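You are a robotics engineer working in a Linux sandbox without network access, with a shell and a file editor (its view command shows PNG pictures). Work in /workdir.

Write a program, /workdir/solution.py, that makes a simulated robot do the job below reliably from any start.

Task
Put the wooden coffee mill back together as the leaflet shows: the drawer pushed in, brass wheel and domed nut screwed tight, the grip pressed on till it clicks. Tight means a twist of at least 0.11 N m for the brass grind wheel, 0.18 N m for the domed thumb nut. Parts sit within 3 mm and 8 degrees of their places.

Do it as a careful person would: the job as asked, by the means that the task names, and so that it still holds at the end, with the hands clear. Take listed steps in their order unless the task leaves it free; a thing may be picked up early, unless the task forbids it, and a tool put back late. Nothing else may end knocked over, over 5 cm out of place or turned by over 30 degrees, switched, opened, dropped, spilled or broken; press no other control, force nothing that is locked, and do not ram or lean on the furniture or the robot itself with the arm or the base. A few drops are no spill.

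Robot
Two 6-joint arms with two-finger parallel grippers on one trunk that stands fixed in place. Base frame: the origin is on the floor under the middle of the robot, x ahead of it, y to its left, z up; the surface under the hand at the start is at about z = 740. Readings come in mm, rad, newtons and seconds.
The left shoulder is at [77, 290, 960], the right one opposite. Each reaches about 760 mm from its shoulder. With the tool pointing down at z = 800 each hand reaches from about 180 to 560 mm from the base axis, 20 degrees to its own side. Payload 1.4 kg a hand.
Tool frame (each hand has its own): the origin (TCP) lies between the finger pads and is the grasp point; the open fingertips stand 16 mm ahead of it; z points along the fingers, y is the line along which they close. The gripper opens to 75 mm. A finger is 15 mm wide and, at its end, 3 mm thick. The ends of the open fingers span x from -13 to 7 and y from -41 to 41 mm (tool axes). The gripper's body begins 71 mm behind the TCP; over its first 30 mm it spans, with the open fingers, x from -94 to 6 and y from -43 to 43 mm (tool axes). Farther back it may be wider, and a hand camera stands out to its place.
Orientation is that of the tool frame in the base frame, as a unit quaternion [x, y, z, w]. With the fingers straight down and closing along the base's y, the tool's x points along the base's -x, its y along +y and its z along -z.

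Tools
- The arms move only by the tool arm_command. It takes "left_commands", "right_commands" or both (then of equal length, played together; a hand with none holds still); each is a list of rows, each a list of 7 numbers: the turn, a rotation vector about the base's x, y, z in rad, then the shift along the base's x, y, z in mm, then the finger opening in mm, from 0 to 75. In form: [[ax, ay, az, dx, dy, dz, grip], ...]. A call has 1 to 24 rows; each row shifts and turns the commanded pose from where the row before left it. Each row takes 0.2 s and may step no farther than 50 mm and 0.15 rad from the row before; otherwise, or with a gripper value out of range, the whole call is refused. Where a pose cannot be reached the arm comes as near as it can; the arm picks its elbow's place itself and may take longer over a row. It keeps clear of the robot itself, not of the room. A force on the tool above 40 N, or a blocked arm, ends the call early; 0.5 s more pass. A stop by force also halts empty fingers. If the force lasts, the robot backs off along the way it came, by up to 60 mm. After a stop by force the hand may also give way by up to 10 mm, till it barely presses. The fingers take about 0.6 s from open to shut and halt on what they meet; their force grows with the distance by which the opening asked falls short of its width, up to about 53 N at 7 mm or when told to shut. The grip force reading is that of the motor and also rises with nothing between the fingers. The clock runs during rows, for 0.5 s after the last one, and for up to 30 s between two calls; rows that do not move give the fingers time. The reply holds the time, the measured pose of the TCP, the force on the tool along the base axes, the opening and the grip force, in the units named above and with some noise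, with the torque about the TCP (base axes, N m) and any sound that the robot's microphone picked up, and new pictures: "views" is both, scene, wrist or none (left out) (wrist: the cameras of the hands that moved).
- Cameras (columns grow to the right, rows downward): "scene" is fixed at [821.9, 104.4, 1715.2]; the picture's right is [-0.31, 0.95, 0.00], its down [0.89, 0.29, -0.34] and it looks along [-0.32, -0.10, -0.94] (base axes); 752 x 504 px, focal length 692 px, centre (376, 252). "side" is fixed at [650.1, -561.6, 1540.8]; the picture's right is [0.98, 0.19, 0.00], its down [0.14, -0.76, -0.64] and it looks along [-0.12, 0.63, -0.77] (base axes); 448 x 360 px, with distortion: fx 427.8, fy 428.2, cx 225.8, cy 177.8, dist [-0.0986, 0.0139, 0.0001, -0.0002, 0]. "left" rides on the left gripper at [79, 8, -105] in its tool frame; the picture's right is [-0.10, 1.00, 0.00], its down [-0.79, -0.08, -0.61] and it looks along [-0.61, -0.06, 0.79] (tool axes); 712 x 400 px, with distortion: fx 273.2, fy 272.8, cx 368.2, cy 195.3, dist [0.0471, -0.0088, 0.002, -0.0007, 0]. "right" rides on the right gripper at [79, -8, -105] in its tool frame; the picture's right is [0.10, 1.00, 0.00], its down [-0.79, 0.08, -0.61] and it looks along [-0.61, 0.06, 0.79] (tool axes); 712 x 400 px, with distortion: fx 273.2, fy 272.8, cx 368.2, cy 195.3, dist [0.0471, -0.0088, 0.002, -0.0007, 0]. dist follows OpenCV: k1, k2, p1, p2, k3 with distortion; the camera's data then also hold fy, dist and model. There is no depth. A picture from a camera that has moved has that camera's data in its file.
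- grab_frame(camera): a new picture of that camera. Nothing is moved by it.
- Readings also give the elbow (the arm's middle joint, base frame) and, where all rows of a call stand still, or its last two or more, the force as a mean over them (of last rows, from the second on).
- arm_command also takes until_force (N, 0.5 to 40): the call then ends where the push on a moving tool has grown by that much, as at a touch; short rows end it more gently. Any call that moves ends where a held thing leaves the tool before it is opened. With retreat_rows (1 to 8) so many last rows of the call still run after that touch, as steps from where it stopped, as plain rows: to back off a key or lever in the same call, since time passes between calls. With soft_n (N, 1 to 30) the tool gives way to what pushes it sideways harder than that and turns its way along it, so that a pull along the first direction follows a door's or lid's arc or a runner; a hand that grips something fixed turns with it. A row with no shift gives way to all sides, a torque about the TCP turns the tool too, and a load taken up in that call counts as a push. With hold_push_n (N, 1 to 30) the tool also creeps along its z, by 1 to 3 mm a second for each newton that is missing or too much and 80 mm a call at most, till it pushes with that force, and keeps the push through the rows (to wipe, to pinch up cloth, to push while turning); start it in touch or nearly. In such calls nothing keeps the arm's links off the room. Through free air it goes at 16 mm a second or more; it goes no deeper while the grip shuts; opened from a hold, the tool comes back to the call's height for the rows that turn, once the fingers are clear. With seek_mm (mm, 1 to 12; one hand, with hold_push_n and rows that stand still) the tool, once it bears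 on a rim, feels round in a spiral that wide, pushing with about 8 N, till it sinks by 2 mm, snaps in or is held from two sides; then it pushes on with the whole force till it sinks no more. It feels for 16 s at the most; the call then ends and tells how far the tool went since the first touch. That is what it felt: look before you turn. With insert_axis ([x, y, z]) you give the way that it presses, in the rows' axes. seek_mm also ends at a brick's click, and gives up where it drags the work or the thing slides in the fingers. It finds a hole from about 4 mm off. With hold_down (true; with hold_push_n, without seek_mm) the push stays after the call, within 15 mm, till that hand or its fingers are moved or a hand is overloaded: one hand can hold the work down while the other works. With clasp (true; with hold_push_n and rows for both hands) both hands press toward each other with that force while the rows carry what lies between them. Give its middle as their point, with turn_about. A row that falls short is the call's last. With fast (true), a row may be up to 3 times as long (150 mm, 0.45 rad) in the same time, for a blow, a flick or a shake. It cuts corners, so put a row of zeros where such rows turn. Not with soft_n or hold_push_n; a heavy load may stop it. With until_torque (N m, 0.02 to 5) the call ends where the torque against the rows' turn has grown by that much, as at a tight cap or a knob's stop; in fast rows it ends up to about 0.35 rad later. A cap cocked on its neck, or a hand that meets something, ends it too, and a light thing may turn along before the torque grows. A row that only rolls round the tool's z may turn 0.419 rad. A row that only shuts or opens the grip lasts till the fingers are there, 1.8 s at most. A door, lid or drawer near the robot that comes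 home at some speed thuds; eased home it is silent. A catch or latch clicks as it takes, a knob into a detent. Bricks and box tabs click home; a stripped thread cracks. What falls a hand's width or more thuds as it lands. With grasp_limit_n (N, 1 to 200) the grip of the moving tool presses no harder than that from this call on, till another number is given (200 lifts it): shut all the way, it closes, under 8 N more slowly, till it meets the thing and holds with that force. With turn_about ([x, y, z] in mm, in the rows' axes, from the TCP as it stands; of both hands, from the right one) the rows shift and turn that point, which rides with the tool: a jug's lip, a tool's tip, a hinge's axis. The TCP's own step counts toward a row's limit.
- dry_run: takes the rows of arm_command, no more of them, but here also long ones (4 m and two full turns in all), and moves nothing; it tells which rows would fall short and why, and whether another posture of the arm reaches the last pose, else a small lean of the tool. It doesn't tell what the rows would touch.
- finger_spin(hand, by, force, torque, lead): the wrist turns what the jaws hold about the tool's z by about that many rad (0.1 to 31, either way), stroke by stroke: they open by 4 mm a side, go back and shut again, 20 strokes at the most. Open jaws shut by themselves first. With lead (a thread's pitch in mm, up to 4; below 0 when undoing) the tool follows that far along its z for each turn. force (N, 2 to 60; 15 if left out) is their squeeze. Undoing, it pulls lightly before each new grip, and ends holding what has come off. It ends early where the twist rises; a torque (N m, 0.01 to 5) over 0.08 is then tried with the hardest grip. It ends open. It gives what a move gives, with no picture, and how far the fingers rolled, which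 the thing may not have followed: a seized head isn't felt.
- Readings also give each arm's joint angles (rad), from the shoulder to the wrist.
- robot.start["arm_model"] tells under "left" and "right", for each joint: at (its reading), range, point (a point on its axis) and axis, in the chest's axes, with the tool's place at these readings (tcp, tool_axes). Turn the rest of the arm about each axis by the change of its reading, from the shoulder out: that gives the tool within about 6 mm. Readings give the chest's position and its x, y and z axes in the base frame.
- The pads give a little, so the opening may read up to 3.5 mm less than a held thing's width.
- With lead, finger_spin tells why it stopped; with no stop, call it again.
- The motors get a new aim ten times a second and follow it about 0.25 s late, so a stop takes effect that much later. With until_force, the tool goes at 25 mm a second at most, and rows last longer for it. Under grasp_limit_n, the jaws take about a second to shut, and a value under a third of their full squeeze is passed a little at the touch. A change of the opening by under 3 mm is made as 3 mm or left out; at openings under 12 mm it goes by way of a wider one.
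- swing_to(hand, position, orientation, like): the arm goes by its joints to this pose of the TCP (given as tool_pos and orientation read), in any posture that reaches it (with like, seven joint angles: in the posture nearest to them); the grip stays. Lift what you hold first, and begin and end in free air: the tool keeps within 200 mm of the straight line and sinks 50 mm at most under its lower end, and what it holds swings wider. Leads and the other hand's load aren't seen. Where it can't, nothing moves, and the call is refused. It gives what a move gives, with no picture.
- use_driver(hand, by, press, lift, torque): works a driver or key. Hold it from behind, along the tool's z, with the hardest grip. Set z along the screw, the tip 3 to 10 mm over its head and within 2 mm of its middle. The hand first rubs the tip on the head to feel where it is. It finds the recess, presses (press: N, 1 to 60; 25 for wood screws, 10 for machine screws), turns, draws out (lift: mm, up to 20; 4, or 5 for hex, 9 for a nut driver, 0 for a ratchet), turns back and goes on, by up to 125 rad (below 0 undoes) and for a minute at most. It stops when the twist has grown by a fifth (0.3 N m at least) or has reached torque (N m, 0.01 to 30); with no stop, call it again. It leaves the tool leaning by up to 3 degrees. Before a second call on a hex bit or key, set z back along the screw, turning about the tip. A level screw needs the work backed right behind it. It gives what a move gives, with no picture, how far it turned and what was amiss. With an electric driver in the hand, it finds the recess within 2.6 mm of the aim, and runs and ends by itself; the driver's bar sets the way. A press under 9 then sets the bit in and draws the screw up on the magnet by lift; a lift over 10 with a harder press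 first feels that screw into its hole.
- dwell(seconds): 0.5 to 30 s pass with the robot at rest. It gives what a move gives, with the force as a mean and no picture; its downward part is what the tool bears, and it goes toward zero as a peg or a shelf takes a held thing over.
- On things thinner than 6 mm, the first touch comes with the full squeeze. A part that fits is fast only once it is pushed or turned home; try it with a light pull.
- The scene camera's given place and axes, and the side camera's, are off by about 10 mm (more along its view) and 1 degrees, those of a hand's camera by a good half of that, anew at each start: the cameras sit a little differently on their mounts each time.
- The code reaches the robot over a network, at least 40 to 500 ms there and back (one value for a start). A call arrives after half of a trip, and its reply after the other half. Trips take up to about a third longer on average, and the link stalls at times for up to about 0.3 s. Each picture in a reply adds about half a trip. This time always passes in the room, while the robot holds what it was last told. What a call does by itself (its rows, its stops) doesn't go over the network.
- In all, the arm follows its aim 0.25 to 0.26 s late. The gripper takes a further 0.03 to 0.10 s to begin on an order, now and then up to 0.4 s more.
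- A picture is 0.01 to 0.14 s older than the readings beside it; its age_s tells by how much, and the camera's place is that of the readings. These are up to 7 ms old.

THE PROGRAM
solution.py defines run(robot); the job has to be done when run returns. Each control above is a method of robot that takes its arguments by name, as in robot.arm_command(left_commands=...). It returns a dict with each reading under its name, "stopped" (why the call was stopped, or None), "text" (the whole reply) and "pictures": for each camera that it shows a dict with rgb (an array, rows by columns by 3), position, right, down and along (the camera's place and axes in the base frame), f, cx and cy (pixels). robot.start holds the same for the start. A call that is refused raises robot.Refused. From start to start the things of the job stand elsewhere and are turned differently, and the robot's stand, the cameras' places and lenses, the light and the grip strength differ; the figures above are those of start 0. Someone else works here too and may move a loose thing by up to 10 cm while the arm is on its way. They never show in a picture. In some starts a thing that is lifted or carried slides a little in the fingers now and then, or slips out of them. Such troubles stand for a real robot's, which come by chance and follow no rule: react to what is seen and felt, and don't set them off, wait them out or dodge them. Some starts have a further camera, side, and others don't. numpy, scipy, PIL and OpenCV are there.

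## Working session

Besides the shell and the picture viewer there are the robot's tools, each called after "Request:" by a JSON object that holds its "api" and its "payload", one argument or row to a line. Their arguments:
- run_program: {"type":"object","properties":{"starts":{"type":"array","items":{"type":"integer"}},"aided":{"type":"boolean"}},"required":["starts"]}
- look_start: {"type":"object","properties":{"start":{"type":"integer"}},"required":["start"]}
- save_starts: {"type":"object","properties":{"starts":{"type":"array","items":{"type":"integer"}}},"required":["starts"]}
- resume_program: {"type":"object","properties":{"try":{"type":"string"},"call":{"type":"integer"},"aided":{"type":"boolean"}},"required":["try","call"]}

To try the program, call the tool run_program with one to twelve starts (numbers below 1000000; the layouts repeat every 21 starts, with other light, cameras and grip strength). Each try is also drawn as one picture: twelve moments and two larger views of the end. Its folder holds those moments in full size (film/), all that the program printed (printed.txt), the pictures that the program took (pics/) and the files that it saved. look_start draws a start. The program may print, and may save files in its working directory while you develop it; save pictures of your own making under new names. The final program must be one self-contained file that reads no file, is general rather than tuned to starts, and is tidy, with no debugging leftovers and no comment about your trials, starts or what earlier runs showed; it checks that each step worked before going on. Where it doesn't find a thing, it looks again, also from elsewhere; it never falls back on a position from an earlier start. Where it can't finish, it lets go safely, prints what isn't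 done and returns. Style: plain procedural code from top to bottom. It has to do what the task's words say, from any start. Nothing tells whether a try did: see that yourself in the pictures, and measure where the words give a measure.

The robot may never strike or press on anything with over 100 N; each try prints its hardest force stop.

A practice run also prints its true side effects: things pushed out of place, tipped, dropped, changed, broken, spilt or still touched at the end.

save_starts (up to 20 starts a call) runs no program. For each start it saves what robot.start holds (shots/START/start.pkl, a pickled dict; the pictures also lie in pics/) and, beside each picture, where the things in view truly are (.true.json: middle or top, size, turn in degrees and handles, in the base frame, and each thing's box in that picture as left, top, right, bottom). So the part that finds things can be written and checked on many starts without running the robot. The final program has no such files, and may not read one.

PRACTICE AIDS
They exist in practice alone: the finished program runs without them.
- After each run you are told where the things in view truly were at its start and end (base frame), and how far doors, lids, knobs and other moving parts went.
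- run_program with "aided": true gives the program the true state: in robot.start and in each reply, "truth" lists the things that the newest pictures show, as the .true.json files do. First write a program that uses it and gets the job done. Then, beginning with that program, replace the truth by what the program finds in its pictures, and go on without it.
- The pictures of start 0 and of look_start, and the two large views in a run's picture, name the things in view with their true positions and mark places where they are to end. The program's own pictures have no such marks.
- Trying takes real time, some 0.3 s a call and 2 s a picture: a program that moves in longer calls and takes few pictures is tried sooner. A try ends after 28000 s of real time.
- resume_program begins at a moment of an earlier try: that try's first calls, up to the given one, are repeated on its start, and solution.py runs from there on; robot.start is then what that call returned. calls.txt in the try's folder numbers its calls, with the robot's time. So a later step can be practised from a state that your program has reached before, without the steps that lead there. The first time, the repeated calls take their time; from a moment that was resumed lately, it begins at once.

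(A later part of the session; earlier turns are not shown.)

```bash
cd /workdir/dev; cat mk.sh; ls p; wc -l p/*.py; ls /workdir/runs | tail -20
```

```text
#!/bin/bash
cd /workdir/dev; cat "$@" > ../solution.py; python3 -m py_compile ../solution.py && echo built
0_head.py
1_kin.py
2_mesh.py
3_vision.py
4_calib.py
5_motion.py
6_handle.py
7_find.py
8_survey.py
9_act.py
A_job.py
    45 p/0_head.py
   156 p/1_kin.py
   168 p/2_mesh.py
   239 p/3_vision.py
   128 p/4_calib.py
   261 p/5_motion.py
   380 p/6_handle.py
   147 p/7_find.py
   132 p/8_survey.py
   481 p/9_act.py
   100 p/A_job.py
  2237 total
054_start25
054_start28
054_start32
054_start33
054_start35
054_start36
054_start37
054_start38
054_start40
055_start25
056_start25
057_start26
057_start29
057_start39
057_start42
057_start43
057_start45
057_start47
057_start48
057_start50
```

```bash
cd /workdir/dev; cat p/0_head.py p/1_kin.py p/5_motion.py
```

```text
"""Puts the wooden coffee mill together with two arms."""
import cv2
import numpy as np
from scipy import linalg, sparse
from scipy.sparse.csgraph import connected_components
from scipy.spatial.distance import cdist
from scipy.spatial.transform import Rotation

# Lengths are in mm, angles in rad, forces in N.
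UP = np.array([0.0, 0.0, 1.0])
DEGREE = np.pi / 180
TABLE = 740.0
SIDE = {"left": 1.0, "right": -1.0}
OTHER = {"left": "right", "right": "left"}

ARM_ROOT = np.array([60.0, 300.0, 960.0])
UPPER_ARM, FOREARM, TOOL_AHEAD, TOOL_ASIDE = 264.0, np.hypot(245, 60), 166.3, 44.0
JOINT_LOW = np.array([-1.2, -1.5, 0.48, -1.45, -1.45, -1.98])
JOINT_HIGH = np.array([1.2, 2.0, 3.0, 1.45, 1.45, 1.98])
STIFFNESS = np.array([80.0, 80.0, 80.0, 10.0, 10.0, 10.0])  # N m per rad
ROW_GRAIN = np.repeat([10.0, 1e4], 3)
FRICTION = np.array([0.15, 0.25, 0.3, 0.22, 0.25, 0.22]) * DEGREE

# What an arm's readings leave out: where each kind of error lies in the vector, its usual value and its spread.
OFFSET, SAG, PLAY, MOUNT, BASE = (slice(k, k + 6) for k in range(0, 30, 6))
USUAL_ERRORS = np.r_[np.zeros(6), np.array([0, 0.045, 0.035, 0.32, 0.37, 0]) * DEGREE,
                     -0.37, -0.04, -0.04, -0.03, -0.12, -0.14, np.zeros(6), 0, 0, 0, 0, -0.9 * DEGREE, 0]
ERROR_SPREAD = np.r_[np.array([1, 1, 1, 4, 2.5, 3]) * DEGREE, np.array([1e-3, 0.012, 0.02, 0.06, 0.1, 1e-3]) * DEGREE,
                     0.1, 0.03, 0.03, 0.03, 0.03, 0.05, 7, 4, 7, np.full(3, 0.4 * DEGREE),
                     12, 4, 6, np.array([0.2, 0.2, 0.01]) * DEGREE]
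EDGE_NOISE = 0.7
POSE_SLACK = np.r_[0.35, 0.6, 0.35, np.full(3, 0.07 * DEGREE)]
SCENE_SLACK = np.r_[15, 15, 25, np.full(3, 1.2 * DEGREE)]

ARM = {}       # per hand: calibration, last command and what it holds
WORLD = {}     # per thing: its pose in the room
MOUNTED = []   # the things that ride on the mill
LINK = {}      # the robot and its newest readings
RANDOM = np.random.default_rng(0)


class Trouble(Exception):
    """A step of the job that could not be done."""


# ---------------------------------------------------------------- poses

def pose_of(turn=np.eye(3), shift=(0, 0, 0)):
    """A 4 x 4 pose, or a stack of them."""
    turn, shift = np.asarray(turn, float), np.asarray(shift, float)
    pose = np.zeros(np.broadcast_shapes(turn.shape[:-2], shift.shape[:-1]) + (4, 4))
    pose[..., :3, :3], pose[..., :3, 3], pose[..., 3, 3] = turn, shift, 1
    return pose


def spin(vector):
    return Rotation.from_rotvec(np.reshape(vector, (-1, 3))).as_matrix().reshape(np.shape(vector) + (3,))


def upright(point, yaw=0.0):
    return pose_of(spin(np.multiply.outer(yaw, UP)), point)


def apply(pose, points):
    return np.asarray(points, float) @ pose[:3, :3].T + pose[:3, 3]


def shifted(pose, shift):
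    return pose_of(pose[..., :3, :3], pose[..., :3, 3] + shift)


def nudged(pose, step):
    """The pose shifted by step[:3] and turned about its own origin by step[3:], both in room axes."""
    return pose_of(spin(step[..., 3:]) @ pose[..., :3, :3], pose[..., :3, 3] + step[..., :3])


def step_between(start, end):
    turn = Rotation.from_matrix(end[..., :3, :3] @ np.swapaxes(start[..., :3, :3], -1, -2))
    return np.concatenate([end[..., :3, 3] - start[..., :3, 3], turn.as_rotvec()], -1)


def swung(pose, point, angle):
    """The pose turned about the vertical through a point."""
    return upright(point, angle) @ shifted(pose, -np.asarray(point, float))


def yaw_of(pose):
    return np.arctan2(pose[..., 1, 0] - pose[..., 0, 1], pose[..., 0, 0] + pose[..., 1, 1])


def lean_of(pose):
    return np.arccos(np.clip(pose[..., 2, 2], -1, 1))


def wrapped(angle, period=2 * np.pi):
    return (angle + period / 2) % period - period / 2


def level(angle):
    """The horizontal unit vector of a heading."""
    return np.stack([np.cos(angle), np.sin(angle), np.zeros_like(angle)], -1)


def tool_pose(point, heading, pitch):
    """Jaws level, fingers leaning from straight down by the pitch toward the heading."""
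    heading, pitch = np.broadcast_arrays(np.asarray(heading, float), np.asarray(pitch, float))
    sine, cosine = np.sin(pitch)[..., None], np.cos(pitch)[..., None]
    ahead = level(heading)
    return pose_of(np.stack([-cosine * ahead - sine * UP, level(heading + np.pi / 2), sine * ahead - cosine * UP], -1), point)


# ---------------------------------------------------------------- the arms

def chain(hand, joints):
    """Tool pose and link points for joints (azimuth, shoulder, elbow, wrist pitch, wrist swing, roll)."""
    azimuth, shoulder, elbow, wrist, swing, roll = np.moveaxis(np.asarray(joints, float)[..., None], -2, 0)
    out, across = level(azimuth[..., 0]), level(azimuth[..., 0] + np.pi / 2)

    def way(angle):
        return np.sin(angle) * out + np.cos(angle) * UP

    root = ARM_ROOT * [1, SIDE[hand], 1] + 20 * out
    knee = root + UPPER_ARM * way(shoulder)
    bend = knee + 60 * way(shoulder + elbow - np.pi / 2)
    cuff = bend + 245 * way(shoulder + elbow)
    palm = cuff + 74 * way(shoulder + elbow + wrist)
    under = way(shoulder + elbow + wrist + np.pi / 2)
    z = np.cos(swing) * way(shoulder + elbow + wrist) + np.sin(swing) * across
    x = np.cos(roll) * under + np.sin(roll) * np.cross(z, under)
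    tool = pose_of(np.stack([x, np.cross(z, x), z], -1), palm + TOOL_AHEAD * z + TOOL_ASIDE * x)
    return tool, (root, knee, bend, cuff, palm, under)


def unchain(hand, tool):
    """The joints that give a tool pose; out of reach, the elbow comes out straight."""
    x, z = tool[..., :3, 0], tool[..., :3, 2]
    palm = tool[..., :3, 3] - TOOL_AHEAD * z - TOOL_ASIDE * x - ARM_ROOT * [1, SIDE[hand], 1]
    azimuth = np.arctan2(palm[..., 1], palm[..., 0])
    out = level(azimuth)
    swing = np.arcsin(np.clip((z * level(azimuth + np.pi / 2)).sum(-1), -1, 1))
    pitch = np.arctan2((z * out).sum(-1), -z[..., 2])
    reach, rise = (palm * out).sum(-1) - 20 - 74 * np.sin(pitch), palm[..., 2] + 74 * np.cos(pitch)
    fold = np.arccos(np.clip((reach ** 2 + rise ** 2 - UPPER_ARM ** 2 - FOREARM ** 2) / (2 * UPPER_ARM * FOREARM), -1, 1))
    shoulder = np.arctan2(reach, rise) - np.arctan2(FOREARM * np.sin(fold), UPPER_ARM + FOREARM * np.cos(fold))
    elbow = fold + np.arctan2(60, 245)
    under = -np.cos(pitch)[..., None] * out - np.sin(pitch)[..., None] * UP
    roll = np.arctan2((x * np.cross(z, under)).sum(-1), (x * under).sum(-1))
    return np.stack([azimuth, shoulder, elbow, np.pi - pitch - shoulder - elbow, swing, roll], -1)


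def gravity_load(hand, joints):
    """The torque of the arm's own weight on each joint, in N m."""
    tool, (root, knee, bend, cuff, palm, _) = chain(hand, joints[..., None, :] + 1e-4 * np.eye(7, 6))
    energy = 9.81e-3 * (0.735 * (root + knee) + 0.49 * (bend + cuff) + 0.235 * (cuff + palm)
                        + 1.1 * palm + 73.5 * tool[..., :3, 2])[..., 2]
    return (energy[..., 6:] - energy[..., :6]) / 1e-4


def joint_error(errors, load, lag):
    """How far the links stand from the motors' readings: offset, sag under their weight, and play."""
    return errors[..., OFFSET] + errors[..., SAG] * load + errors[..., PLAY] * np.clip(lag, -0.008, 0.008)


def base_of(hand, errors):
    root = ARM_ROOT * [1, SIDE[hand], 1]
    return nudged(upright(root), errors[..., BASE]) @ upright(-root)


def mount_of(hand, errors):
    return nudged(ARM[hand]["mount"], errors[..., MOUNT])


def true_tool(hand, joints, lag):
    """Where the fingers truly are when the motors read these joints and trail their aim by lag."""
    arm = ARM[hand]
    return arm["base"] @ chain(hand, joints + joint_error(arm["errors"], gravity_load(hand, joints), lag))[0] @ arm["fingers"]


def link_joints(hand, tool):
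    """The angles of the links that put the fingers at a true pose."""
    return unchain(hand, np.linalg.inv(ARM[hand]["base"]) @ tool @ np.linalg.inv(ARM[hand]["fingers"]))


def motor_joints(hand, links):
    return links - joint_error(ARM[hand]["errors"], gravity_load(hand, links), 0.0)


def range_left(hand, links):
    """How far the joints are from the ends of their range; a stretched arm is unsteady and bends its wrist less far."""
    motors = motor_joints(hand, links)
    return np.min([(motors - JOINT_LOW).min(-1), (JOINT_HIGH - motors).min(-1), 0.4 * (motors[..., 2] - 0.6),
                   1.05 + 0.42 * motors[..., 2] - motors[..., 3]], axis=0)


def jacobian(hand, joints):
    """For each joint, the tool's shift (m) and turn per rad."""
    tools = chain(hand, joints[..., None, :] + 1e-5 * np.eye(7, 6))[0]
    return step_between(tools[..., 6:, :, :].repeat(6, -3).reshape(-1, 4, 4), tools[..., :6, :, :].reshape(-1, 4, 4)).reshape(
        joints.shape + (6,)) * np.repeat([1e2, 1e5], 3)


# ---------------------------------------------------------------- keeping clear

def hand_balls(gap, load=None):
    """Balls (x, y, z, radius) in the tool's axes that cover the fingers and what they hold."""
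    sections = ((-8, 1.2, 14), (-14, 2, 7), (-19, 2.6, -1), (-24, 3.5, -11), (-29, 5.5, -23), (-36, 8.5, -38), (-48, 11.5, -55))
    balls = [(x, side * (gap / 2 + thick), z, thick + 0.5)
             for side in (1, -1) for back, thick, z in sections for x in np.linspace(back, 6 - thick, 4)]
    if load is not None:
        name, hold = load
        points = SHAPES[name]["points"]
        points = points[np.unique(points // (EXTENT[name] / 4) @ [1, 99, 9999], return_index=True)[1]]
        balls += [(*point, 0.0) for point in apply(hold, points)]
    return np.array(balls)


def arm_balls(hand, links, balls):
    """Centres and radii of these balls on the tool, and of further ones that cover the arm, for each row of joints."""
    tool, (root, knee, bend, cuff, palm, under) = chain(hand, links)
    body = ([(x, 0, -72, 10) for x in (-20, -36, -52)] + [(x, y, -86, 17) for x in (-9, -44, -79) for y in (-31, 0, 31)]
            + [(-44, 0, z, 33) for z in (-110, -135, -160, -180)])
    camera = ([(x, 6 * SIDE[hand], -124, 9) for x in (0, 20, 40, 60)] + [(83, 8 * SIDE[hand], -123, 14)]
              + [(x, y + 8 * SIDE[hand], z, 2) for x, z in ((99.5, -123), (87.5, -108)) for y in (-9, 9)])
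    balls, tool = np.r_[balls, body, camera], tool @ ARM[hand]["fingers"]
    upper, fore = np.linspace(0.35, 1, 13)[:, None], np.linspace(0.15, 1, 11)[:, None]
    centres = np.concatenate([balls[:, :3] @ np.swapaxes(tool[:, :3, :3], 1, 2) + tool[:, None, :3, 3],
                              root[:, None] + upper * (knee - root)[:, None], bend[:, None] + fore * (cuff - bend)[:, None],
                              np.stack([(5 * root + knee) / 6, knee, cuff, palm - 55 * under, cuff - 45 * under], 1)], 1)
    return apply(ARM[hand]["base"], centres), np.r_[balls[:, 3], np.full(13, 30.5), np.full(11, 29), 40, 45, 42, 38, 30]


def solids_of(name, pose):
    return [(pose @ local, half, rounding) for local, half, rounding in SOLIDS[name]]


def solids_but(*names):
    """The solids of all things but these, and of the places that are not this job's."""
    return KEEP_OUT + [solid for name, pose in WORLD.items() if name not in names for solid in solids_of(name, pose)]


def distance_to(solids, points):
    """How far each point lies outside of the nearest solid."""
    nearest = np.full(points.shape[:-1], np.inf)
    for pose, half, rounding in solids:
        x, y, z = np.moveaxis(abs((points - pose[:3, 3]) @ pose[:3, :3]) - half + [rounding, rounding, 0], -1, 0)
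        flat = np.hypot(np.maximum(x, 0), np.maximum(y, 0)) + np.minimum(np.maximum(x, y), 0) - rounding
        nearest = np.minimum(nearest, np.hypot(np.maximum(flat, 0), np.maximum(z, 0)) + np.minimum(np.maximum(flat, z), 0))
    return nearest


def clearance(hand, links, balls, solids, both=True):
    """The least distance from the arm to the solids, the table and the other arm, for each row of joints.

    The fingers and their load may come down to the table.
    """
    centres, radii = arm_balls(hand, links, balls)
    room = np.minimum(distance_to(solids, centres), centres[..., 2] - TABLE + 8 * (np.arange(len(radii)) < len(balls))) - radii
    if both:
        other = OTHER[hand]
        others, other_radii = arm_balls(other, link_joints(other, tool_now(other))[None], hand_balls(gap_of(other))[1::4])
        apart = cdist(centres.reshape(-1, 3), others[0]) - other_radii
        room = np.minimum(room, apart.min(1).reshape(room.shape) - radii - 6)
    return room.min(1)


def room_for(hand, tools, balls, solids, both=True):
    """The clearance at true tool poses, of any array shape; -100 where the arm does not reach."""
    links = link_joints(hand, tools.reshape(-1, 4, 4))
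    left = range_left(hand, links)
    room, within = np.full(len(links), -100.0), np.where(left > 0)[0]
    for part in np.array_split(within, len(within) // 400 + 1):
        if len(part):
            room[part] = np.minimum(clearance(hand, links[part], balls, solids, both), 4 + 200 * left[part])
    return room.reshape(tools.shape[:-2])


def route(hand, goal, margin, gap):
    """Corners of a way in joint space from where the arm is to the goal's joints."""
    arm = ARM[hand]
    balls, solids = hand_balls(gap, arm["load"]), solids_but(*(arm["load"] or ())[:1])
    start = link_joints(hand, tool_now(hand))
    ends = np.array([start, goal])
    end_room = np.minimum(clearance(hand, ends, balls, solids), margin) - 1

    def passable(a, b):
        links = a + (b - a) * np.linspace(1, 0, int(abs(b - a).max() / 0.025) + 2)[:, None]
        needed = np.minimum((end_room + 50 * abs(links[:, None] - ends).max(2)).min(1), margin)
        return all((clearance(hand, links[part], balls, solids) >= needed[part]).all() for part in (slice(0, None, 9), slice(None)))

    trees, way = ([[start]], [[goal]]), [start, goal] if passable(start, goal) else None
    for turn in range(3000):
        if way:
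            break
        near, far = trees[turn % 2], trees[1 - turn % 2]
        wander = RANDOM.uniform(0.2, 1) ** 2 * (0.3 + turn / 600)
        corner = near[RANDOM.integers(len(near))][-1] + wander * RANDOM.normal([0, -0.6, 0, 0, 0, 0], [0.5, 1, 1, 1, 0.6, 0.6])
        branch = min(near, key=lambda path: abs(path[-1] - corner).sum())
        if range_left(hand, corner) > 0 and chain(hand, corner)[0][2, 3] < 1200 and passable(branch[-1], corner):
            near.append(branch + [corner])
            for other in sorted(far, key=lambda path: abs(path[-1] - corner).sum())[:2]:
                if not way and passable(corner, other[-1]):
                    way = (near[-1] + other[::-1])[::1 - 2 * (turn % 2)]
    if not way:
        raise Trouble(f"the {hand} arm finds no free way")
    corners = way[:1]
    while len(way) > 1:
        way = way[next(k for k in range(len(way) - 1, 0, -1) if k == 1 or passable(way[0], way[k])):]
        corners.append(way[0])
    for k, share in ((k, share) for share in (0.6, 0.4, 0.4, 0.2, 0.2) for k in range(1, len(corners) - 1)):
        pulled = corners[k] + share * ((corners[k - 1] + corners[k + 1]) / 2 - corners[k])
        if passable(corners[k - 1], pulled) and passable(corners[k + 1], pulled):
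            corners[k] = pulled
    return corners


# ---------------------------------------------------------------- moving

def read_pose(hand):
    reading = LINK["reading"]
    return pose_of(Rotation.from_quat(reading[hand + "_orientation"]).as_matrix(), reading[hand + "_tool_pos"])


def posture(hand):
    """The motors' angles, and by how much they trail their aim."""
    joints = unchain(hand, read_pose(hand))
    return joints, unchain(hand, ARM[hand]["aim"]) - joints


def tool_now(hand):
    return true_tool(hand, *posture(hand))


def gap_of(hand):
    return float(np.clip(LINK["reading"][hand + "_finger_gap"], 0, 75))


def send(hand, aims, opening=None, rest=1, **options):
    """Sets the fingers, plays a row of commanded poses and rests for some rows; returns why it was stopped, if it was."""
    arm, steps = ARM[hand], []
    if opening is not None:
        arm["opening"], steps = float(np.clip(opening, 0, 75)), [np.zeros(6)]
    for aim in aims:
        # The robot takes shifts in tenths of a millimetre.
        steps.append(np.rint(step_between(arm["aim"], aim) * ROW_GRAIN) / ROW_GRAIN)
        arm["aim"] = nudged(arm["aim"], steps[-1])
    # A stretched arm goes on swinging for a while.
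    rest += 5 * (unchain(hand, arm["aim"])[2] < 0.85)
    rows = np.array([[*step[3:], *step[:3], arm["opening"]] for step in steps + [np.zeros(6)] * rest])
    for part in np.array_split(rows, -(-len(rows) // 24)):
        try:
            LINK["reading"] = LINK["robot"].arm_command(**{hand + "_commands": part.tolist()}, **options)
        except LINK["robot"].Refused as refusal:
            arm["aim"] = read_pose(hand)
            raise Trouble(f"a move of the {hand} arm was refused ({refusal})") from refusal
        LINK["heard"] += str(LINK["reading"].get("heard", ""))
        stopped = LINK["reading"]["stopped"] or next((key for key in LINK["reading"] if "out of reach" in key), None)
        if stopped:
            arm["aim"] = read_pose(hand)
            break
    if arm["load"]:
        name, hold = arm["load"]
        WORLD[name] = tool_now(hand) @ hold
        if gap_of(hand) < arm["held"] - 4:
            arm["load"] = None
            forget(name)
            raise Trouble(f"the {name} slipped out of the fingers")
    return stopped


def paced(hand, aims, pace):
    """Picks poses along a fine row of joint angles: they ease in and out, and no step is much longer than pace (mm)."""
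    poses = chain(hand, np.clip(aims, JOINT_LOW, JOINT_HIGH))[0]
    steps = step_between(poses[:-1], poses[1:])
    turns = np.maximum(np.linalg.norm(steps[:, 3:], axis=1), abs(np.diff(aims, axis=0)).max(1))
    length = np.r_[0, np.cumsum(np.maximum(np.linalg.norm(steps[:, :3], axis=1) / pace, turns / min(0.11, 0.02 * pace)) + 1e-9)]
    count = int(np.ceil(length[-1] + min(2.5, 2 * length[-1])))
    speed = np.minimum(np.minimum(np.arange(1, count + 1), np.arange(count, 0, -1)), 3)
    at = np.interp(np.cumsum(speed) / speed.sum() * length[-1], length, np.arange(len(poses)))
    index = np.minimum(at.astype(int), len(steps) - 1)
    return nudged(poses[index], steps[index] * (at - index)[:, None])


def between(start, end, count=12):
    return nudged(start, np.linspace(0, 1, count)[:, None] * step_between(start, end))


def aims_for(hand, tools, push=None):
    """The motors' angles for true poses, led by what it takes to bear the load and to push (N, N m) at the tool."""
    arm = ARM[hand]
    motors = motor_joints(hand, link_joints(hand, tools))
    wrench = np.r_[0, 0, WEIGHT.get(arm["load"][0], 0) if arm["load"] else 0, 0, 0, 0] + (0 if push is None else push)
    return motors + (jacobian(hand, motors) @ wrench[..., None])[..., 0] / STIFFNESS


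def follow(hand, tools, pace=20.0, push=None, **options):
    """Moves through a fine row of true poses, which begins where the tool is."""
    aims = aims_for(hand, tools, push)
    aims += FRICTION * np.clip(np.gradient(aims, axis=0) * len(aims) / (2 * FRICTION), -1, 1)
    aims += np.linspace(1, 0, len(aims))[:, None] * (unchain(hand, ARM[hand]["aim"]) - aims[0])
    return send(hand, paced(hand, aims, pace), **options)


def glide(hand, tool, pace=15.0, **options):
    return follow(hand, between(tool_now(hand), tool), pace, **options)


def travel(hand, tool, pace=32.0, margin=14.0, **options):
    """Goes to a true pose by a free way."""
    corners = route(hand, link_joints(hand, tool), margin, options.get("opening", gap_of(hand)))
    for a, b in zip(corners, corners[1:]):
        if follow(hand, ARM[hand]["base"] @ chain(hand, np.linspace(a, b, 40))[0] @ ARM[hand]["fingers"], pace, **options):
            raise Trouble(f"the {hand} arm was stopped on its way")


def settle(hand, tool, flat=0.6, high=1.0, tries=8):
    """Leads the motors till the soft arm rests at a true pose; returns whether it got there."""
    gain, last = np.ones(6), np.zeros(6)
    for tried in range(tries + 1):
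        now = tool_now(hand)
        miss = step_between(now, tool)
        if np.hypot(*miss[:2]) < flat and abs(miss[2]) < high and np.linalg.norm(miss[3:]) < 0.8 * DEGREE:
            return True
        if tried < tries:
            aim = unchain(hand, ARM[hand]["aim"])
            change = link_joints(hand, tool) - link_joints(hand, now)
            lead = aim - aims_for(hand, now)
            loose = np.clip(FRICTION - lead * np.sign(change), 0, 2 * FRICTION) * np.clip(change / (0.5 * FRICTION), -1, 1)
            gain, last = np.where(change * last < 0, 0.65 * gain, np.minimum(1.2 * gain, 1)), change
            send(hand, paced(hand, np.linspace(aim, aim + gain * (change + 0.7 * loose), 6), 15))
    return False


def park(hand):
    rest = tool_pose([390, 400 * SIDE[hand], 1020], 0, 20 * DEGREE)
    if np.linalg.norm(step_between(tool_now(hand), rest)[:3]) > 30:
        travel(hand, rest)


def watching(hand, eyes, target, pitches, turns=0.0):
    """Tool poses that put the hand's camera at these places, facing a target."""
    sight = target - eyes
    tools = tool_pose(np.zeros(3), np.arctan2(sight[:, 1], sight[:, 0]) + turns, pitches)
    return shifted(tools, eyes - tools[:, :3, :3] @ eye_of(hand)[:3, 3])


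def watch(hand, target, depth, across, slope=17 * DEGREE):
    """Brings the hand's camera to look at a point and at what is within some depth under it, about square to a heading."""
    bearings, slopes = RANDOM.uniform(-np.pi, np.pi, 5000), RANDOM.uniform(5 * DEGREE, slope + 23 * DEGREE, 5000)
    distances = 190 + 200 * RANDOM.random(5000) ** 2
    sights = distances[:, None] * (np.sin(slopes)[:, None] * UP - np.cos(slopes)[:, None] * level(bearings))
    tools = watching(hand, target + sights, target, np.pi / 2 - slopes - RANDOM.uniform(18, 40, 5000) * DEGREE)
    room = room_for(hand, tools, hand_balls(75), solids_but())
    hidden = distance_to(solids_but(), target + sights[:, None] * np.linspace(0.25, 0.7, 8)[:, None]).min(1) < 3
    lowest = np.linalg.inv(tools @ eye_of(hand)) @ np.r_[target - depth * UP, 1]
    merit = (np.minimum(room, 45) - 1000 * (room < 20) - 100 * hidden - 60 * np.cos(bearings - across) ** 2 - 0.1 * distances
             - 0.2 * np.maximum(distances - 270, 0) - 30 * abs(slopes - slope) - 8 * (link_joints(hand, tools)[:, 4:] ** 2).sum(1)
             + 200 * np.minimum(lowest[:, 1] / lowest[:, 2] + 0.5, 0))
    if merit.max() < -500:
        raise Trouble(f"the {hand} hand finds no place to watch from")
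    travel(hand, tools[merit.argmax()], opening=75, rest=2)
```

```bash
cd /workdir/dev; cat p/A_job.py p/8_survey.py p/4_calib.py
```

```text
# ---------------------------------------------------------------- the job

def bring_mill_to(goal):
    if not mill_is_at(goal):
        shift_mill(goal)


def fit_drawer(first):
    """Makes room before the slot, puts the drawer in, pushes it home and brings the mill back near its first pose."""
    if DRAWER not in WORLD:
        raise Trouble("the drawer is not found")
    if DRAWER not in MOUNTED:
        stand_up(DRAWER)
    for limit in (2.2, 3.0):
        if DRAWER not in MOUNTED or drawn_out() > FLUSH:
            goal, needed, in_the_way = plan_drawer()
            for name in in_the_way:
                move_aside(name, needed)
            bring_mill_to(goal)
            if DRAWER not in MOUNTED:
                insert_drawer()
            push_drawer_home()
            park("right")
        bring_mill_to(plan_rest(first))
        measure_drawer(look("scene"), 5)
        if drawn_out() < limit:
            return
    raise Trouble("the drawer slides out again")


def fit_part(name):
    """Sets a part on the mill, and screws or presses it home if it is of that kind."""
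    if name == GRIP and PIN not in MOUNTED:
        WORLD[PIN] = WORLD[CRANK] @ upright(THROW)
        MOUNTED.append(PIN)
    if name in MOUNTED or name not in WORLD:
        look_at_seat(name)
    else:
        stand_up(name)
        _, hand, tool, turn = grasp_for_seat(name)
        take(hand, name, tool, WIDTH[name])
        turn += CRANK_LEAD * (name == CRANK)
        set_on(hand, name, turn)
        if name in TWIST:
            start_thread(hand)
        leave_on(hand, name, turn)
    if name in TWIST:
        screw_down(name)
    if name == GRIP:
        press_grip()
    if height_of(name) > HOME[name] + CAUGHT:
        raise Trouble(f"the {name} has not gone down to its place")


def withdraw():
    """Puts back or lets go of whatever is held, and parks both arms."""
    for hand in sorted(SIDE, key=lambda hand: bool(ARM[hand]["load"])):
        if ARM[hand]["load"] and ARM[hand]["load"][0] not in MOUNTED:
            name = ARM[hand]["load"][0]
            if name != DRAWER and off_axis(name) < 25:
                lift_off(hand, name, 20)
            put_down(hand, ARM[hand]["origin"])
        elif ARM[hand]["opening"] == 0 and gap_of(hand) > 3:
            let_go(hand, 35 * UP)
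        park(hand)


def attempt(step, *args):
    """Does a step of the job, and tries it again from a fresh look if it goes wrong."""
    for left in range(5, -1, -1):
        try:
            withdraw()
            if step is not survey:
                review()
            return step(*args)
        except Exception as trouble:
            if not left:
                raise
            print(f"Trying again, as {trouble}.")


def run(robot):
    to_do = list(PARTS)
    try:
        begin(robot)
        attempt(survey)
        first = WORLD[MILL]
        for name in PARTS:
            if name == DRAWER:
                attempt(fit_drawer, first)
            else:
                attempt(fit_part, name)
            to_do.remove(name)
    except Exception as trouble:
        print(f"Stopped, as {trouble}. Not done: {', '.join(to_do)}.")
    for _ in range(3):
        try:
            return withdraw()
        except Exception as trouble:
            print(f"The hands are not clear yet, as {trouble}.")
# ---------------------------------------------------------------- getting to know the room

def begin(robot):
    """Takes the first readings, and eases the wrists off the ends of their range."""
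    LINK.update(robot=robot, reading=robot.start, heard="")
    for hand in SIDE:
        ARM[hand] = {"mount": np.linalg.inv(read_pose(hand)) @ camera_pose(robot.start["pictures"][hand]),
                     "errors": USUAL_ERRORS, "base": base_of(hand, USUAL_ERRORS), "fingers": np.eye(4),
                     "aim": read_pose(hand), "opening": 75.0, "load": None, "held": 0.0}
    for hand in SIDE:
        glide(hand, tool_pose(tool_now(hand)[:3, 3] + [30, 0, 35], 0, 20 * DEGREE), 25)


def sight_mill():
    """Finds the leaflet and the mill roughly: with the scene camera or, failing that, from the hands."""
    WORLD.clear()
    WORLD[LEAFLET] = find_leaflet(look("scene"))
    for camera in ("scene", *SIDE):
        views = overlook(camera) if camera in SIDE else [look(camera)]
        score, pose = max((seen for view in views for seen in sightings(view, MILL)), key=lambda seen: seen[0], default=(0, None))
        if score > LEAST_MERIT:
            WORLD[MILL] = pose
            return
    raise Trouble("the mill is not seen")


def calibration_views(hand, count=17):
    """Pictures of the work from postures that are as unlike as can be."""
    target = WORLD[MILL][:3, 3] + 70 * UP
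    eyes = RANDOM.uniform([370, 30, 830], [660, 340, 1060], (2500, 3)) * [1, SIDE[hand], 1]
    sight = target - eyes
    pitches = np.arctan2(np.hypot(*sight.T[:2]), -sight[:, 2]) + RANDOM.uniform(-38, -10, len(eyes)) * DEGREE
    tools = watching(hand, eyes, target, pitches, RANDOM.uniform(-0.45, 0.45, len(eyes)))
    tools = (tools @ upright(np.zeros(3), RANDOM.uniform(-0.25, 0.25, len(eyes))))[abs(pitches - 0.45) < 0.53]
    tools = tools[room_for(hand, tools, hand_balls(75), solids_but()) > 32]
    links = link_joints(hand, tools) * [1.5, 1, 1, 1, 1, 0.7]
    chosen = [0]
    while len(chosen) < count:
        chosen.append(int(cdist(links, links[chosen]).min(1).argmax()))
    views, last = [], chosen[0]
    while chosen:
        last = chosen.pop(int(cdist(links[[last]], links[chosen]).argmin()))
        travel(hand, tools[last], margin=24, opening=(75, 45, 20)[len(views) % 3], rest=2)
        views.append(look(hand))
    park(hand)
    return views


def find_fingers(hand, views):
    """Finds where the fingers stand before the hand's camera."""
    fingers, camera = np.eye(4), mount_of(hand, ARM[hand]["errors"])
    trust = 1 / np.r_[1.5, 1.5, 1.5, np.full(3, 0.3 * DEGREE)] ** 2
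    for reach in (6, 4, 3, 2, 1.5, 1.5):
        system, pull = np.diag(trust), -trust * step_between(np.eye(4), fingers)
        for view in views:
            view = {**view, "pose": camera}
            places = {side: np.linalg.inv(camera) @ pose for side, pose in finger_poses(fingers, view["gap"]).items()}
            for side, place in places.items():
                shape = {**FINGERS[side], "sharp": FINGERS[side]["sharp"] & False}
                index = outline(view, shape, place, [apply(places[-side], FINGERS[-side]["triangles"])])
                index = index[shape["points"][index, 2] > -35]
                if len(index) > 4:
                    points, offset, rate, weight = edge_rows(view, shape, camera @ place, index, reach)
                    rows = np.c_[rate, np.cross(points, rate)]
                    system += rows.T @ (rows * weight[:, None]) / len(views)
                    pull += rows.T @ (weight * offset) / len(views)
        fingers = nudged(fingers, np.linalg.solve(system, pull))
    ARM[hand]["fingers"] = fingers


def calibrate_arms():
    """Calibrates both arms while the things' places are known only roughly; returns the pictures taken."""
    rough = [box(320, 450, TABLE, TABLE + 30, (610, 0)), post(95, TABLE, TABLE + 85, WORLD[MILL][:2, 3]),
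             post(25, TABLE, TABLE + 195, WORLD[MILL][:2, 3])]
    KEEP_OUT.extend(rough)
    try:
        views = [view for hand in SIDE for view in calibration_views(hand)]
    finally:
        del KEEP_OUT[-len(rough):]
    calibrate(views)
    for hand in SIDE:
        find_fingers(hand, [view for view in views if view["camera"] == hand])
    return [placed_view({**view, "slack": POSE_SLACK / 4}, view["pose"]) for view in views]


def level_on_mill(views):
    """Finds the mill in the hands' pictures and sets the room's frame level with its foot; returns the views in that frame."""
    turned = WORLD[MILL] @ upright(np.zeros(3), np.arange(-1, 2) * 3 * DEGREE)
    mill, _ = best_place(views[::4], MILL, turned, grid(54, 3, np.arange(-12, 13, 4)))
    mill = fit(views[::2], {MILL: mill}, {MILL: np.r_[5, 5, 5, np.full(3, 2 * DEGREE)]}, (8, 6, 4, 3, 2, 2))[0][MILL]
    poses, quality, _ = fit(views, {MILL: mill}, {MILL: np.r_[5, 5, 5, np.full(3, 2 * DEGREE)]}, (3, 2, 1.5, 1.2))
    if quality[MILL][0] < FAIR_SHARE:
        raise Trouble("the hand cameras do not find the mill")
    WORLD[MILL] = upright([*poses[MILL][:2, 3], TABLE], yaw_of(poses[MILL]))
    change = WORLD[MILL] @ np.linalg.inv(poses[MILL])
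    for hand in SIDE:
        ARM[hand]["base"] = change @ ARM[hand]["base"]
    return [placed_view(view, change @ view["pose"]) for view in views]


def register(scene, views):
    """Finds from the known things where the scene camera truly is; returns its view from there."""
    poses, _, cameras = fit([scene] + views, dict(WORLD), dict.fromkeys(WORLD, STANDING), (8, 6, 4, 3, 2, 2, 1.5, 1.2))
    WORLD.update(poses)
    LINK["scene"] = cameras[0]
    return placed_view(scene, cameras[0])


def find_all(views, scene):
    """Finds the leaflet and the parts, the large ones first."""
    seen, _ = best_place([scene], MILL, [WORLD[MILL]], grid(60, 1.5))
    scene = placed_view(scene, shifted(scene["pose"], WORLD[MILL][:3, 3] - seen[:3, 3]))
    leaflet, _ = best_place(views[::2], LEAFLET, find_leaflet(scene) @ upright(np.zeros(3), np.arange(-3, 4) * DEGREE), grid(24, 1.5))
    WORLD[LEAFLET] = fit(views, {LEAFLET: leaflet}, {LEAFLET: STANDING}, (4, 3, 2, 1.5, 1.2))[0][LEAFLET]
    for names, slack in ((EASIEST_FIRST[:4], 12), (EASIEST_FIRST[4:], 4)):
        scene = register(scene, views[::2])
        for name in names:
            for _, share, pose in candidates(name, [{**scene, "slack": SCENE_SLACK * slack / 60}], views, span=slack)[:1]:
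                if share > GOOD_SHARE:
                    WORLD[name] = pose
    register(scene, views)


def survey():
    """Gets to know the arms, the cameras and the things on the table."""
    sight_mill()
    views = level_on_mill(calibrate_arms())
    find_all(views, look("scene"))
    WORLD[SPINDLE] = WORLD[MILL]
    MOUNTED.append(SPINDLE)


# ---------------------------------------------------------------- calibration

def picture_features(view):
    """Distinct points of a picture, as directions from the camera, and their descriptors."""
    sift = cv2.SIFT_create(1500, 3, 0.02, 10, 1.6, enable_precise_upscale=True)
    mask = view["free"].copy()
    for triangles in view["fingers"][view["camera"]]:
        blot(mask, view, triangles.reshape(-1, 3), 20)
    keys, words = sift.detectAndCompute(cv2.cvtColor(view["rgb"], cv2.COLOR_RGB2GRAY), mask)
    if words is None:
        return np.zeros((0, 2)), np.zeros((0, 128), np.float32)
    return to_rays(view, np.array([key.pt for key in keys]))[:, :2], np.sqrt(words / words.sum(1, keepdims=True))


def point_tracks(views):
    """Points seen in three pictures or more: each sighting's picture, point and direction."""
    features = [picture_features(view) for view in views]
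    first = np.r_[0, np.cumsum([len(rays) for rays, _ in features])]
    pairs = []
    for i, j in zip(*np.tril_indices(len(views), -1)):
        (rays_i, words_i), (rays_j, words_j) = features[i], features[j]
        if min(len(rays_i), len(rays_j)) < 20:
            continue
        likeness = words_i @ words_j.T
        rows, best = np.arange(len(rays_i)), likeness.argmax(1)
        mutual, top = likeness.argmax(0)[best] == rows, likeness[rows, best]
        likeness[rows, best] = 0
        rows = rows[mutual & (1 - top < 0.56 * (1 - likeness.max(1)))]
        if len(rows) < 15:
            continue
        found, agrees = cv2.findEssentialMat(rays_i[rows], rays_j[best[rows]], np.eye(3), cv2.USAC_MAGSAC, 0.999, 0.003)
        if found is not None and (agrees > 0).sum() >= 14:
            rows = rows[agrees[:, 0] > 0]
            pairs.append([first[i] + rows, first[j] + best[rows]])
    if not pairs:
        raise Trouble("the hand cameras see too little to be calibrated")
    pairs = np.concatenate(pairs, axis=1)
    count, point = connected_components(sparse.coo_matrix((np.ones(pairs.shape[1]), pairs), (first[-1],) * 2), False)
    picture = np.repeat(np.arange(len(views)), np.diff(first))
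    times = np.bincount(point)
    pictures = np.bincount(np.unique(np.c_[point, picture], axis=0)[:, 0], minlength=count)
    keep = ((times >= 3) & (times == pictures))[point]
    return picture[keep], np.unique(point[keep], return_inverse=True)[1], np.vstack([rays for rays, _ in features])[keep]


def summed(index, values, count):
    total = np.zeros((count,) + values.shape[1:])
    np.add.at(total, index, values)
    return total


def modelled_cameras(views, errors):
    """The cameras' poses for the arms' errors, and how they change with these."""
    poses, slopes = [], np.zeros((len(views), 6, 2, errors.shape[1]))
    for k, view in enumerate(views):
        hand, which = view["camera"], list(SIDE).index(view["camera"])
        varied = errors[which] + 1e-5 * np.eye(errors.shape[1] + 1, errors.shape[1])
        links = view["joints"] + joint_error(varied, gravity_load(hand, view["joints"]), view["lag"])
        pose = base_of(hand, varied) @ chain(hand, links)[0] @ mount_of(hand, varied)
        poses.append(pose[-1])
        slopes[k, :, which] = step_between(pose[-1], pose[:-1]).T / 1e-5
    return np.array(poses), slopes.reshape(6 * len(views), -1)


def calibrate(views):
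    """Finds both arms' errors, and the views' poses, by bundle adjustment."""
    picture, point, seen = point_tracks(views)
    count, size = point.max() + 1, len(views)
    usual, variance = np.tile(USUAL_ERRORS, 2), np.tile(ERROR_SPREAD, 2) ** 2
    errors = usual.copy()
    poses = modelled_cameras(views, errors.reshape(2, -1))[0]
    middle = poses[:, :3, 3].mean(0)

    # Points are kept as unit 4-vectors, so that far ones do no harm.
    eyes = (poses[picture, :3, 3] - middle) / 300
    rays = np.einsum("nij,nj->ni", poses[picture, :3, :3], np.c_[seen, np.ones(len(seen))])
    rays /= np.linalg.norm(rays, axis=1, keepdims=True)
    across = np.eye(3) - rays[:, :, None] * rays[:, None]
    meeting = np.linalg.solve(summed(point, across, count) + 1e-9 * np.eye(3), summed(point, across @ eyes[..., None], count))[..., 0]
    eye, ray = (summed(point, v, count) / np.bincount(point)[:, None] for v in (eyes, rays))
    depth = ((meeting - eye) * ray).sum(1, keepdims=True)
    points = np.c_[eye + ray * np.where(depth < 0.3, 7, np.minimum(depth, 10)), np.ones(count)]

    for turn in range(36):
        points /= np.linalg.norm(points, axis=1, keepdims=True)
        tangent = np.swapaxes(np.linalg.svd(points[:, None])[2][:, 1:], 1, 2)
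        eyes, axes, nearness = (poses[picture, :3, 3] - middle) / 300, poses[picture, :3, :3], points[point, 3:]
        sight = points[point, :3] - nearness * eyes
        local = np.einsum("nji,nj->ni", axes, sight)
        depth = np.maximum(local[:, 2:], 1e-3)
        miss = 273 * (local[:, :2] / depth - seen)
        slope = np.concatenate([np.broadcast_to(np.eye(2), (len(seen), 2, 2)), -(local[:, :2] / depth)[..., None]], 2)
        slope = 273 / depth[..., None] * slope @ np.swapaxes(axes, 1, 2)
        by_pose = np.concatenate([-slope * nearness[..., None] / 300, np.cross(slope, sight[:, None])], 2)
        by_point = np.concatenate([slope, -slope @ eyes[..., None]], 2) @ tangent[point]
        distance = np.linalg.norm(miss, axis=1)
        weight = (local[:, 2] > 1e-3) / (1 + (distance / max(0.5, 30 * 0.8 ** turn)) ** 2) ** (1 if turn < 26 else 2) / 0.4 ** 2
        pose_rows, point_rows = (np.swapaxes(v, 1, 2) * weight[:, None, None] for v in (by_pose, by_point))
        point_system = summed(point, point_rows @ by_point, count)
        damping = 1 + 1e-4 * (turn < 28) * np.trace(point_system, axis1=1, axis2=2)
        point_inverse = np.linalg.inv(point_system + np.eye(3) * damping[:, None, None])
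        point_pull = summed(point, point_rows @ miss[..., None], count)
        coupling = np.zeros((size, 6, count, 3))
        coupling[picture, :, point] = pose_rows @ by_point
        coupling = coupling.reshape(6 * size, count, 3)
        reduced = np.einsum("anj,njk->ank", coupling, point_inverse, optimize=True).reshape(6 * size, -1)
        system = linalg.block_diag(*summed(picture, pose_rows @ by_pose, size)) - reduced @ coupling.reshape(6 * size, -1).T
        pull = summed(picture, pose_rows @ miss[..., None], size).ravel() - reduced @ point_pull.ravel()

        # The arm model ties the cameras together; its errors follow from where the cameras come to lie.
        modelled, slopes = modelled_cameras(views, errors.reshape(2, -1))
        tie = np.linalg.inv(slopes * variance @ slopes.T + np.diag(np.tile(POSE_SLACK, size) ** 2))
        stray = step_between(modelled, poses).ravel() + slopes @ (errors - usual)
        step = -np.linalg.solve(system + tie, pull + tie @ stray)
        errors = usual + variance * (slopes.T @ tie @ (stray + step))
        poses = nudged(poses, step.reshape(size, 6))
        move = -point_inverse @ (point_pull + np.tensordot(step, coupling, 1)[..., None])
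        points += (tangent @ move)[..., 0] * np.minimum(1, 0.2 / (np.linalg.norm(move, axis=1) + 1e-9))

    agreeing = np.bincount(picture[distance < 1], minlength=size)
    if any(sum(number > 25 for view, number in zip(views, agreeing) if view["camera"] == hand) < 9 for hand in SIDE):
        raise Trouble("too few pictures of the hand cameras agree")
    for hand, found in zip(SIDE, errors.reshape(2, -1)):
        ARM[hand].update(errors=found, base=base_of(hand, found))
    for view, pose in zip(views, poses):
        view["pose"] = pose
```

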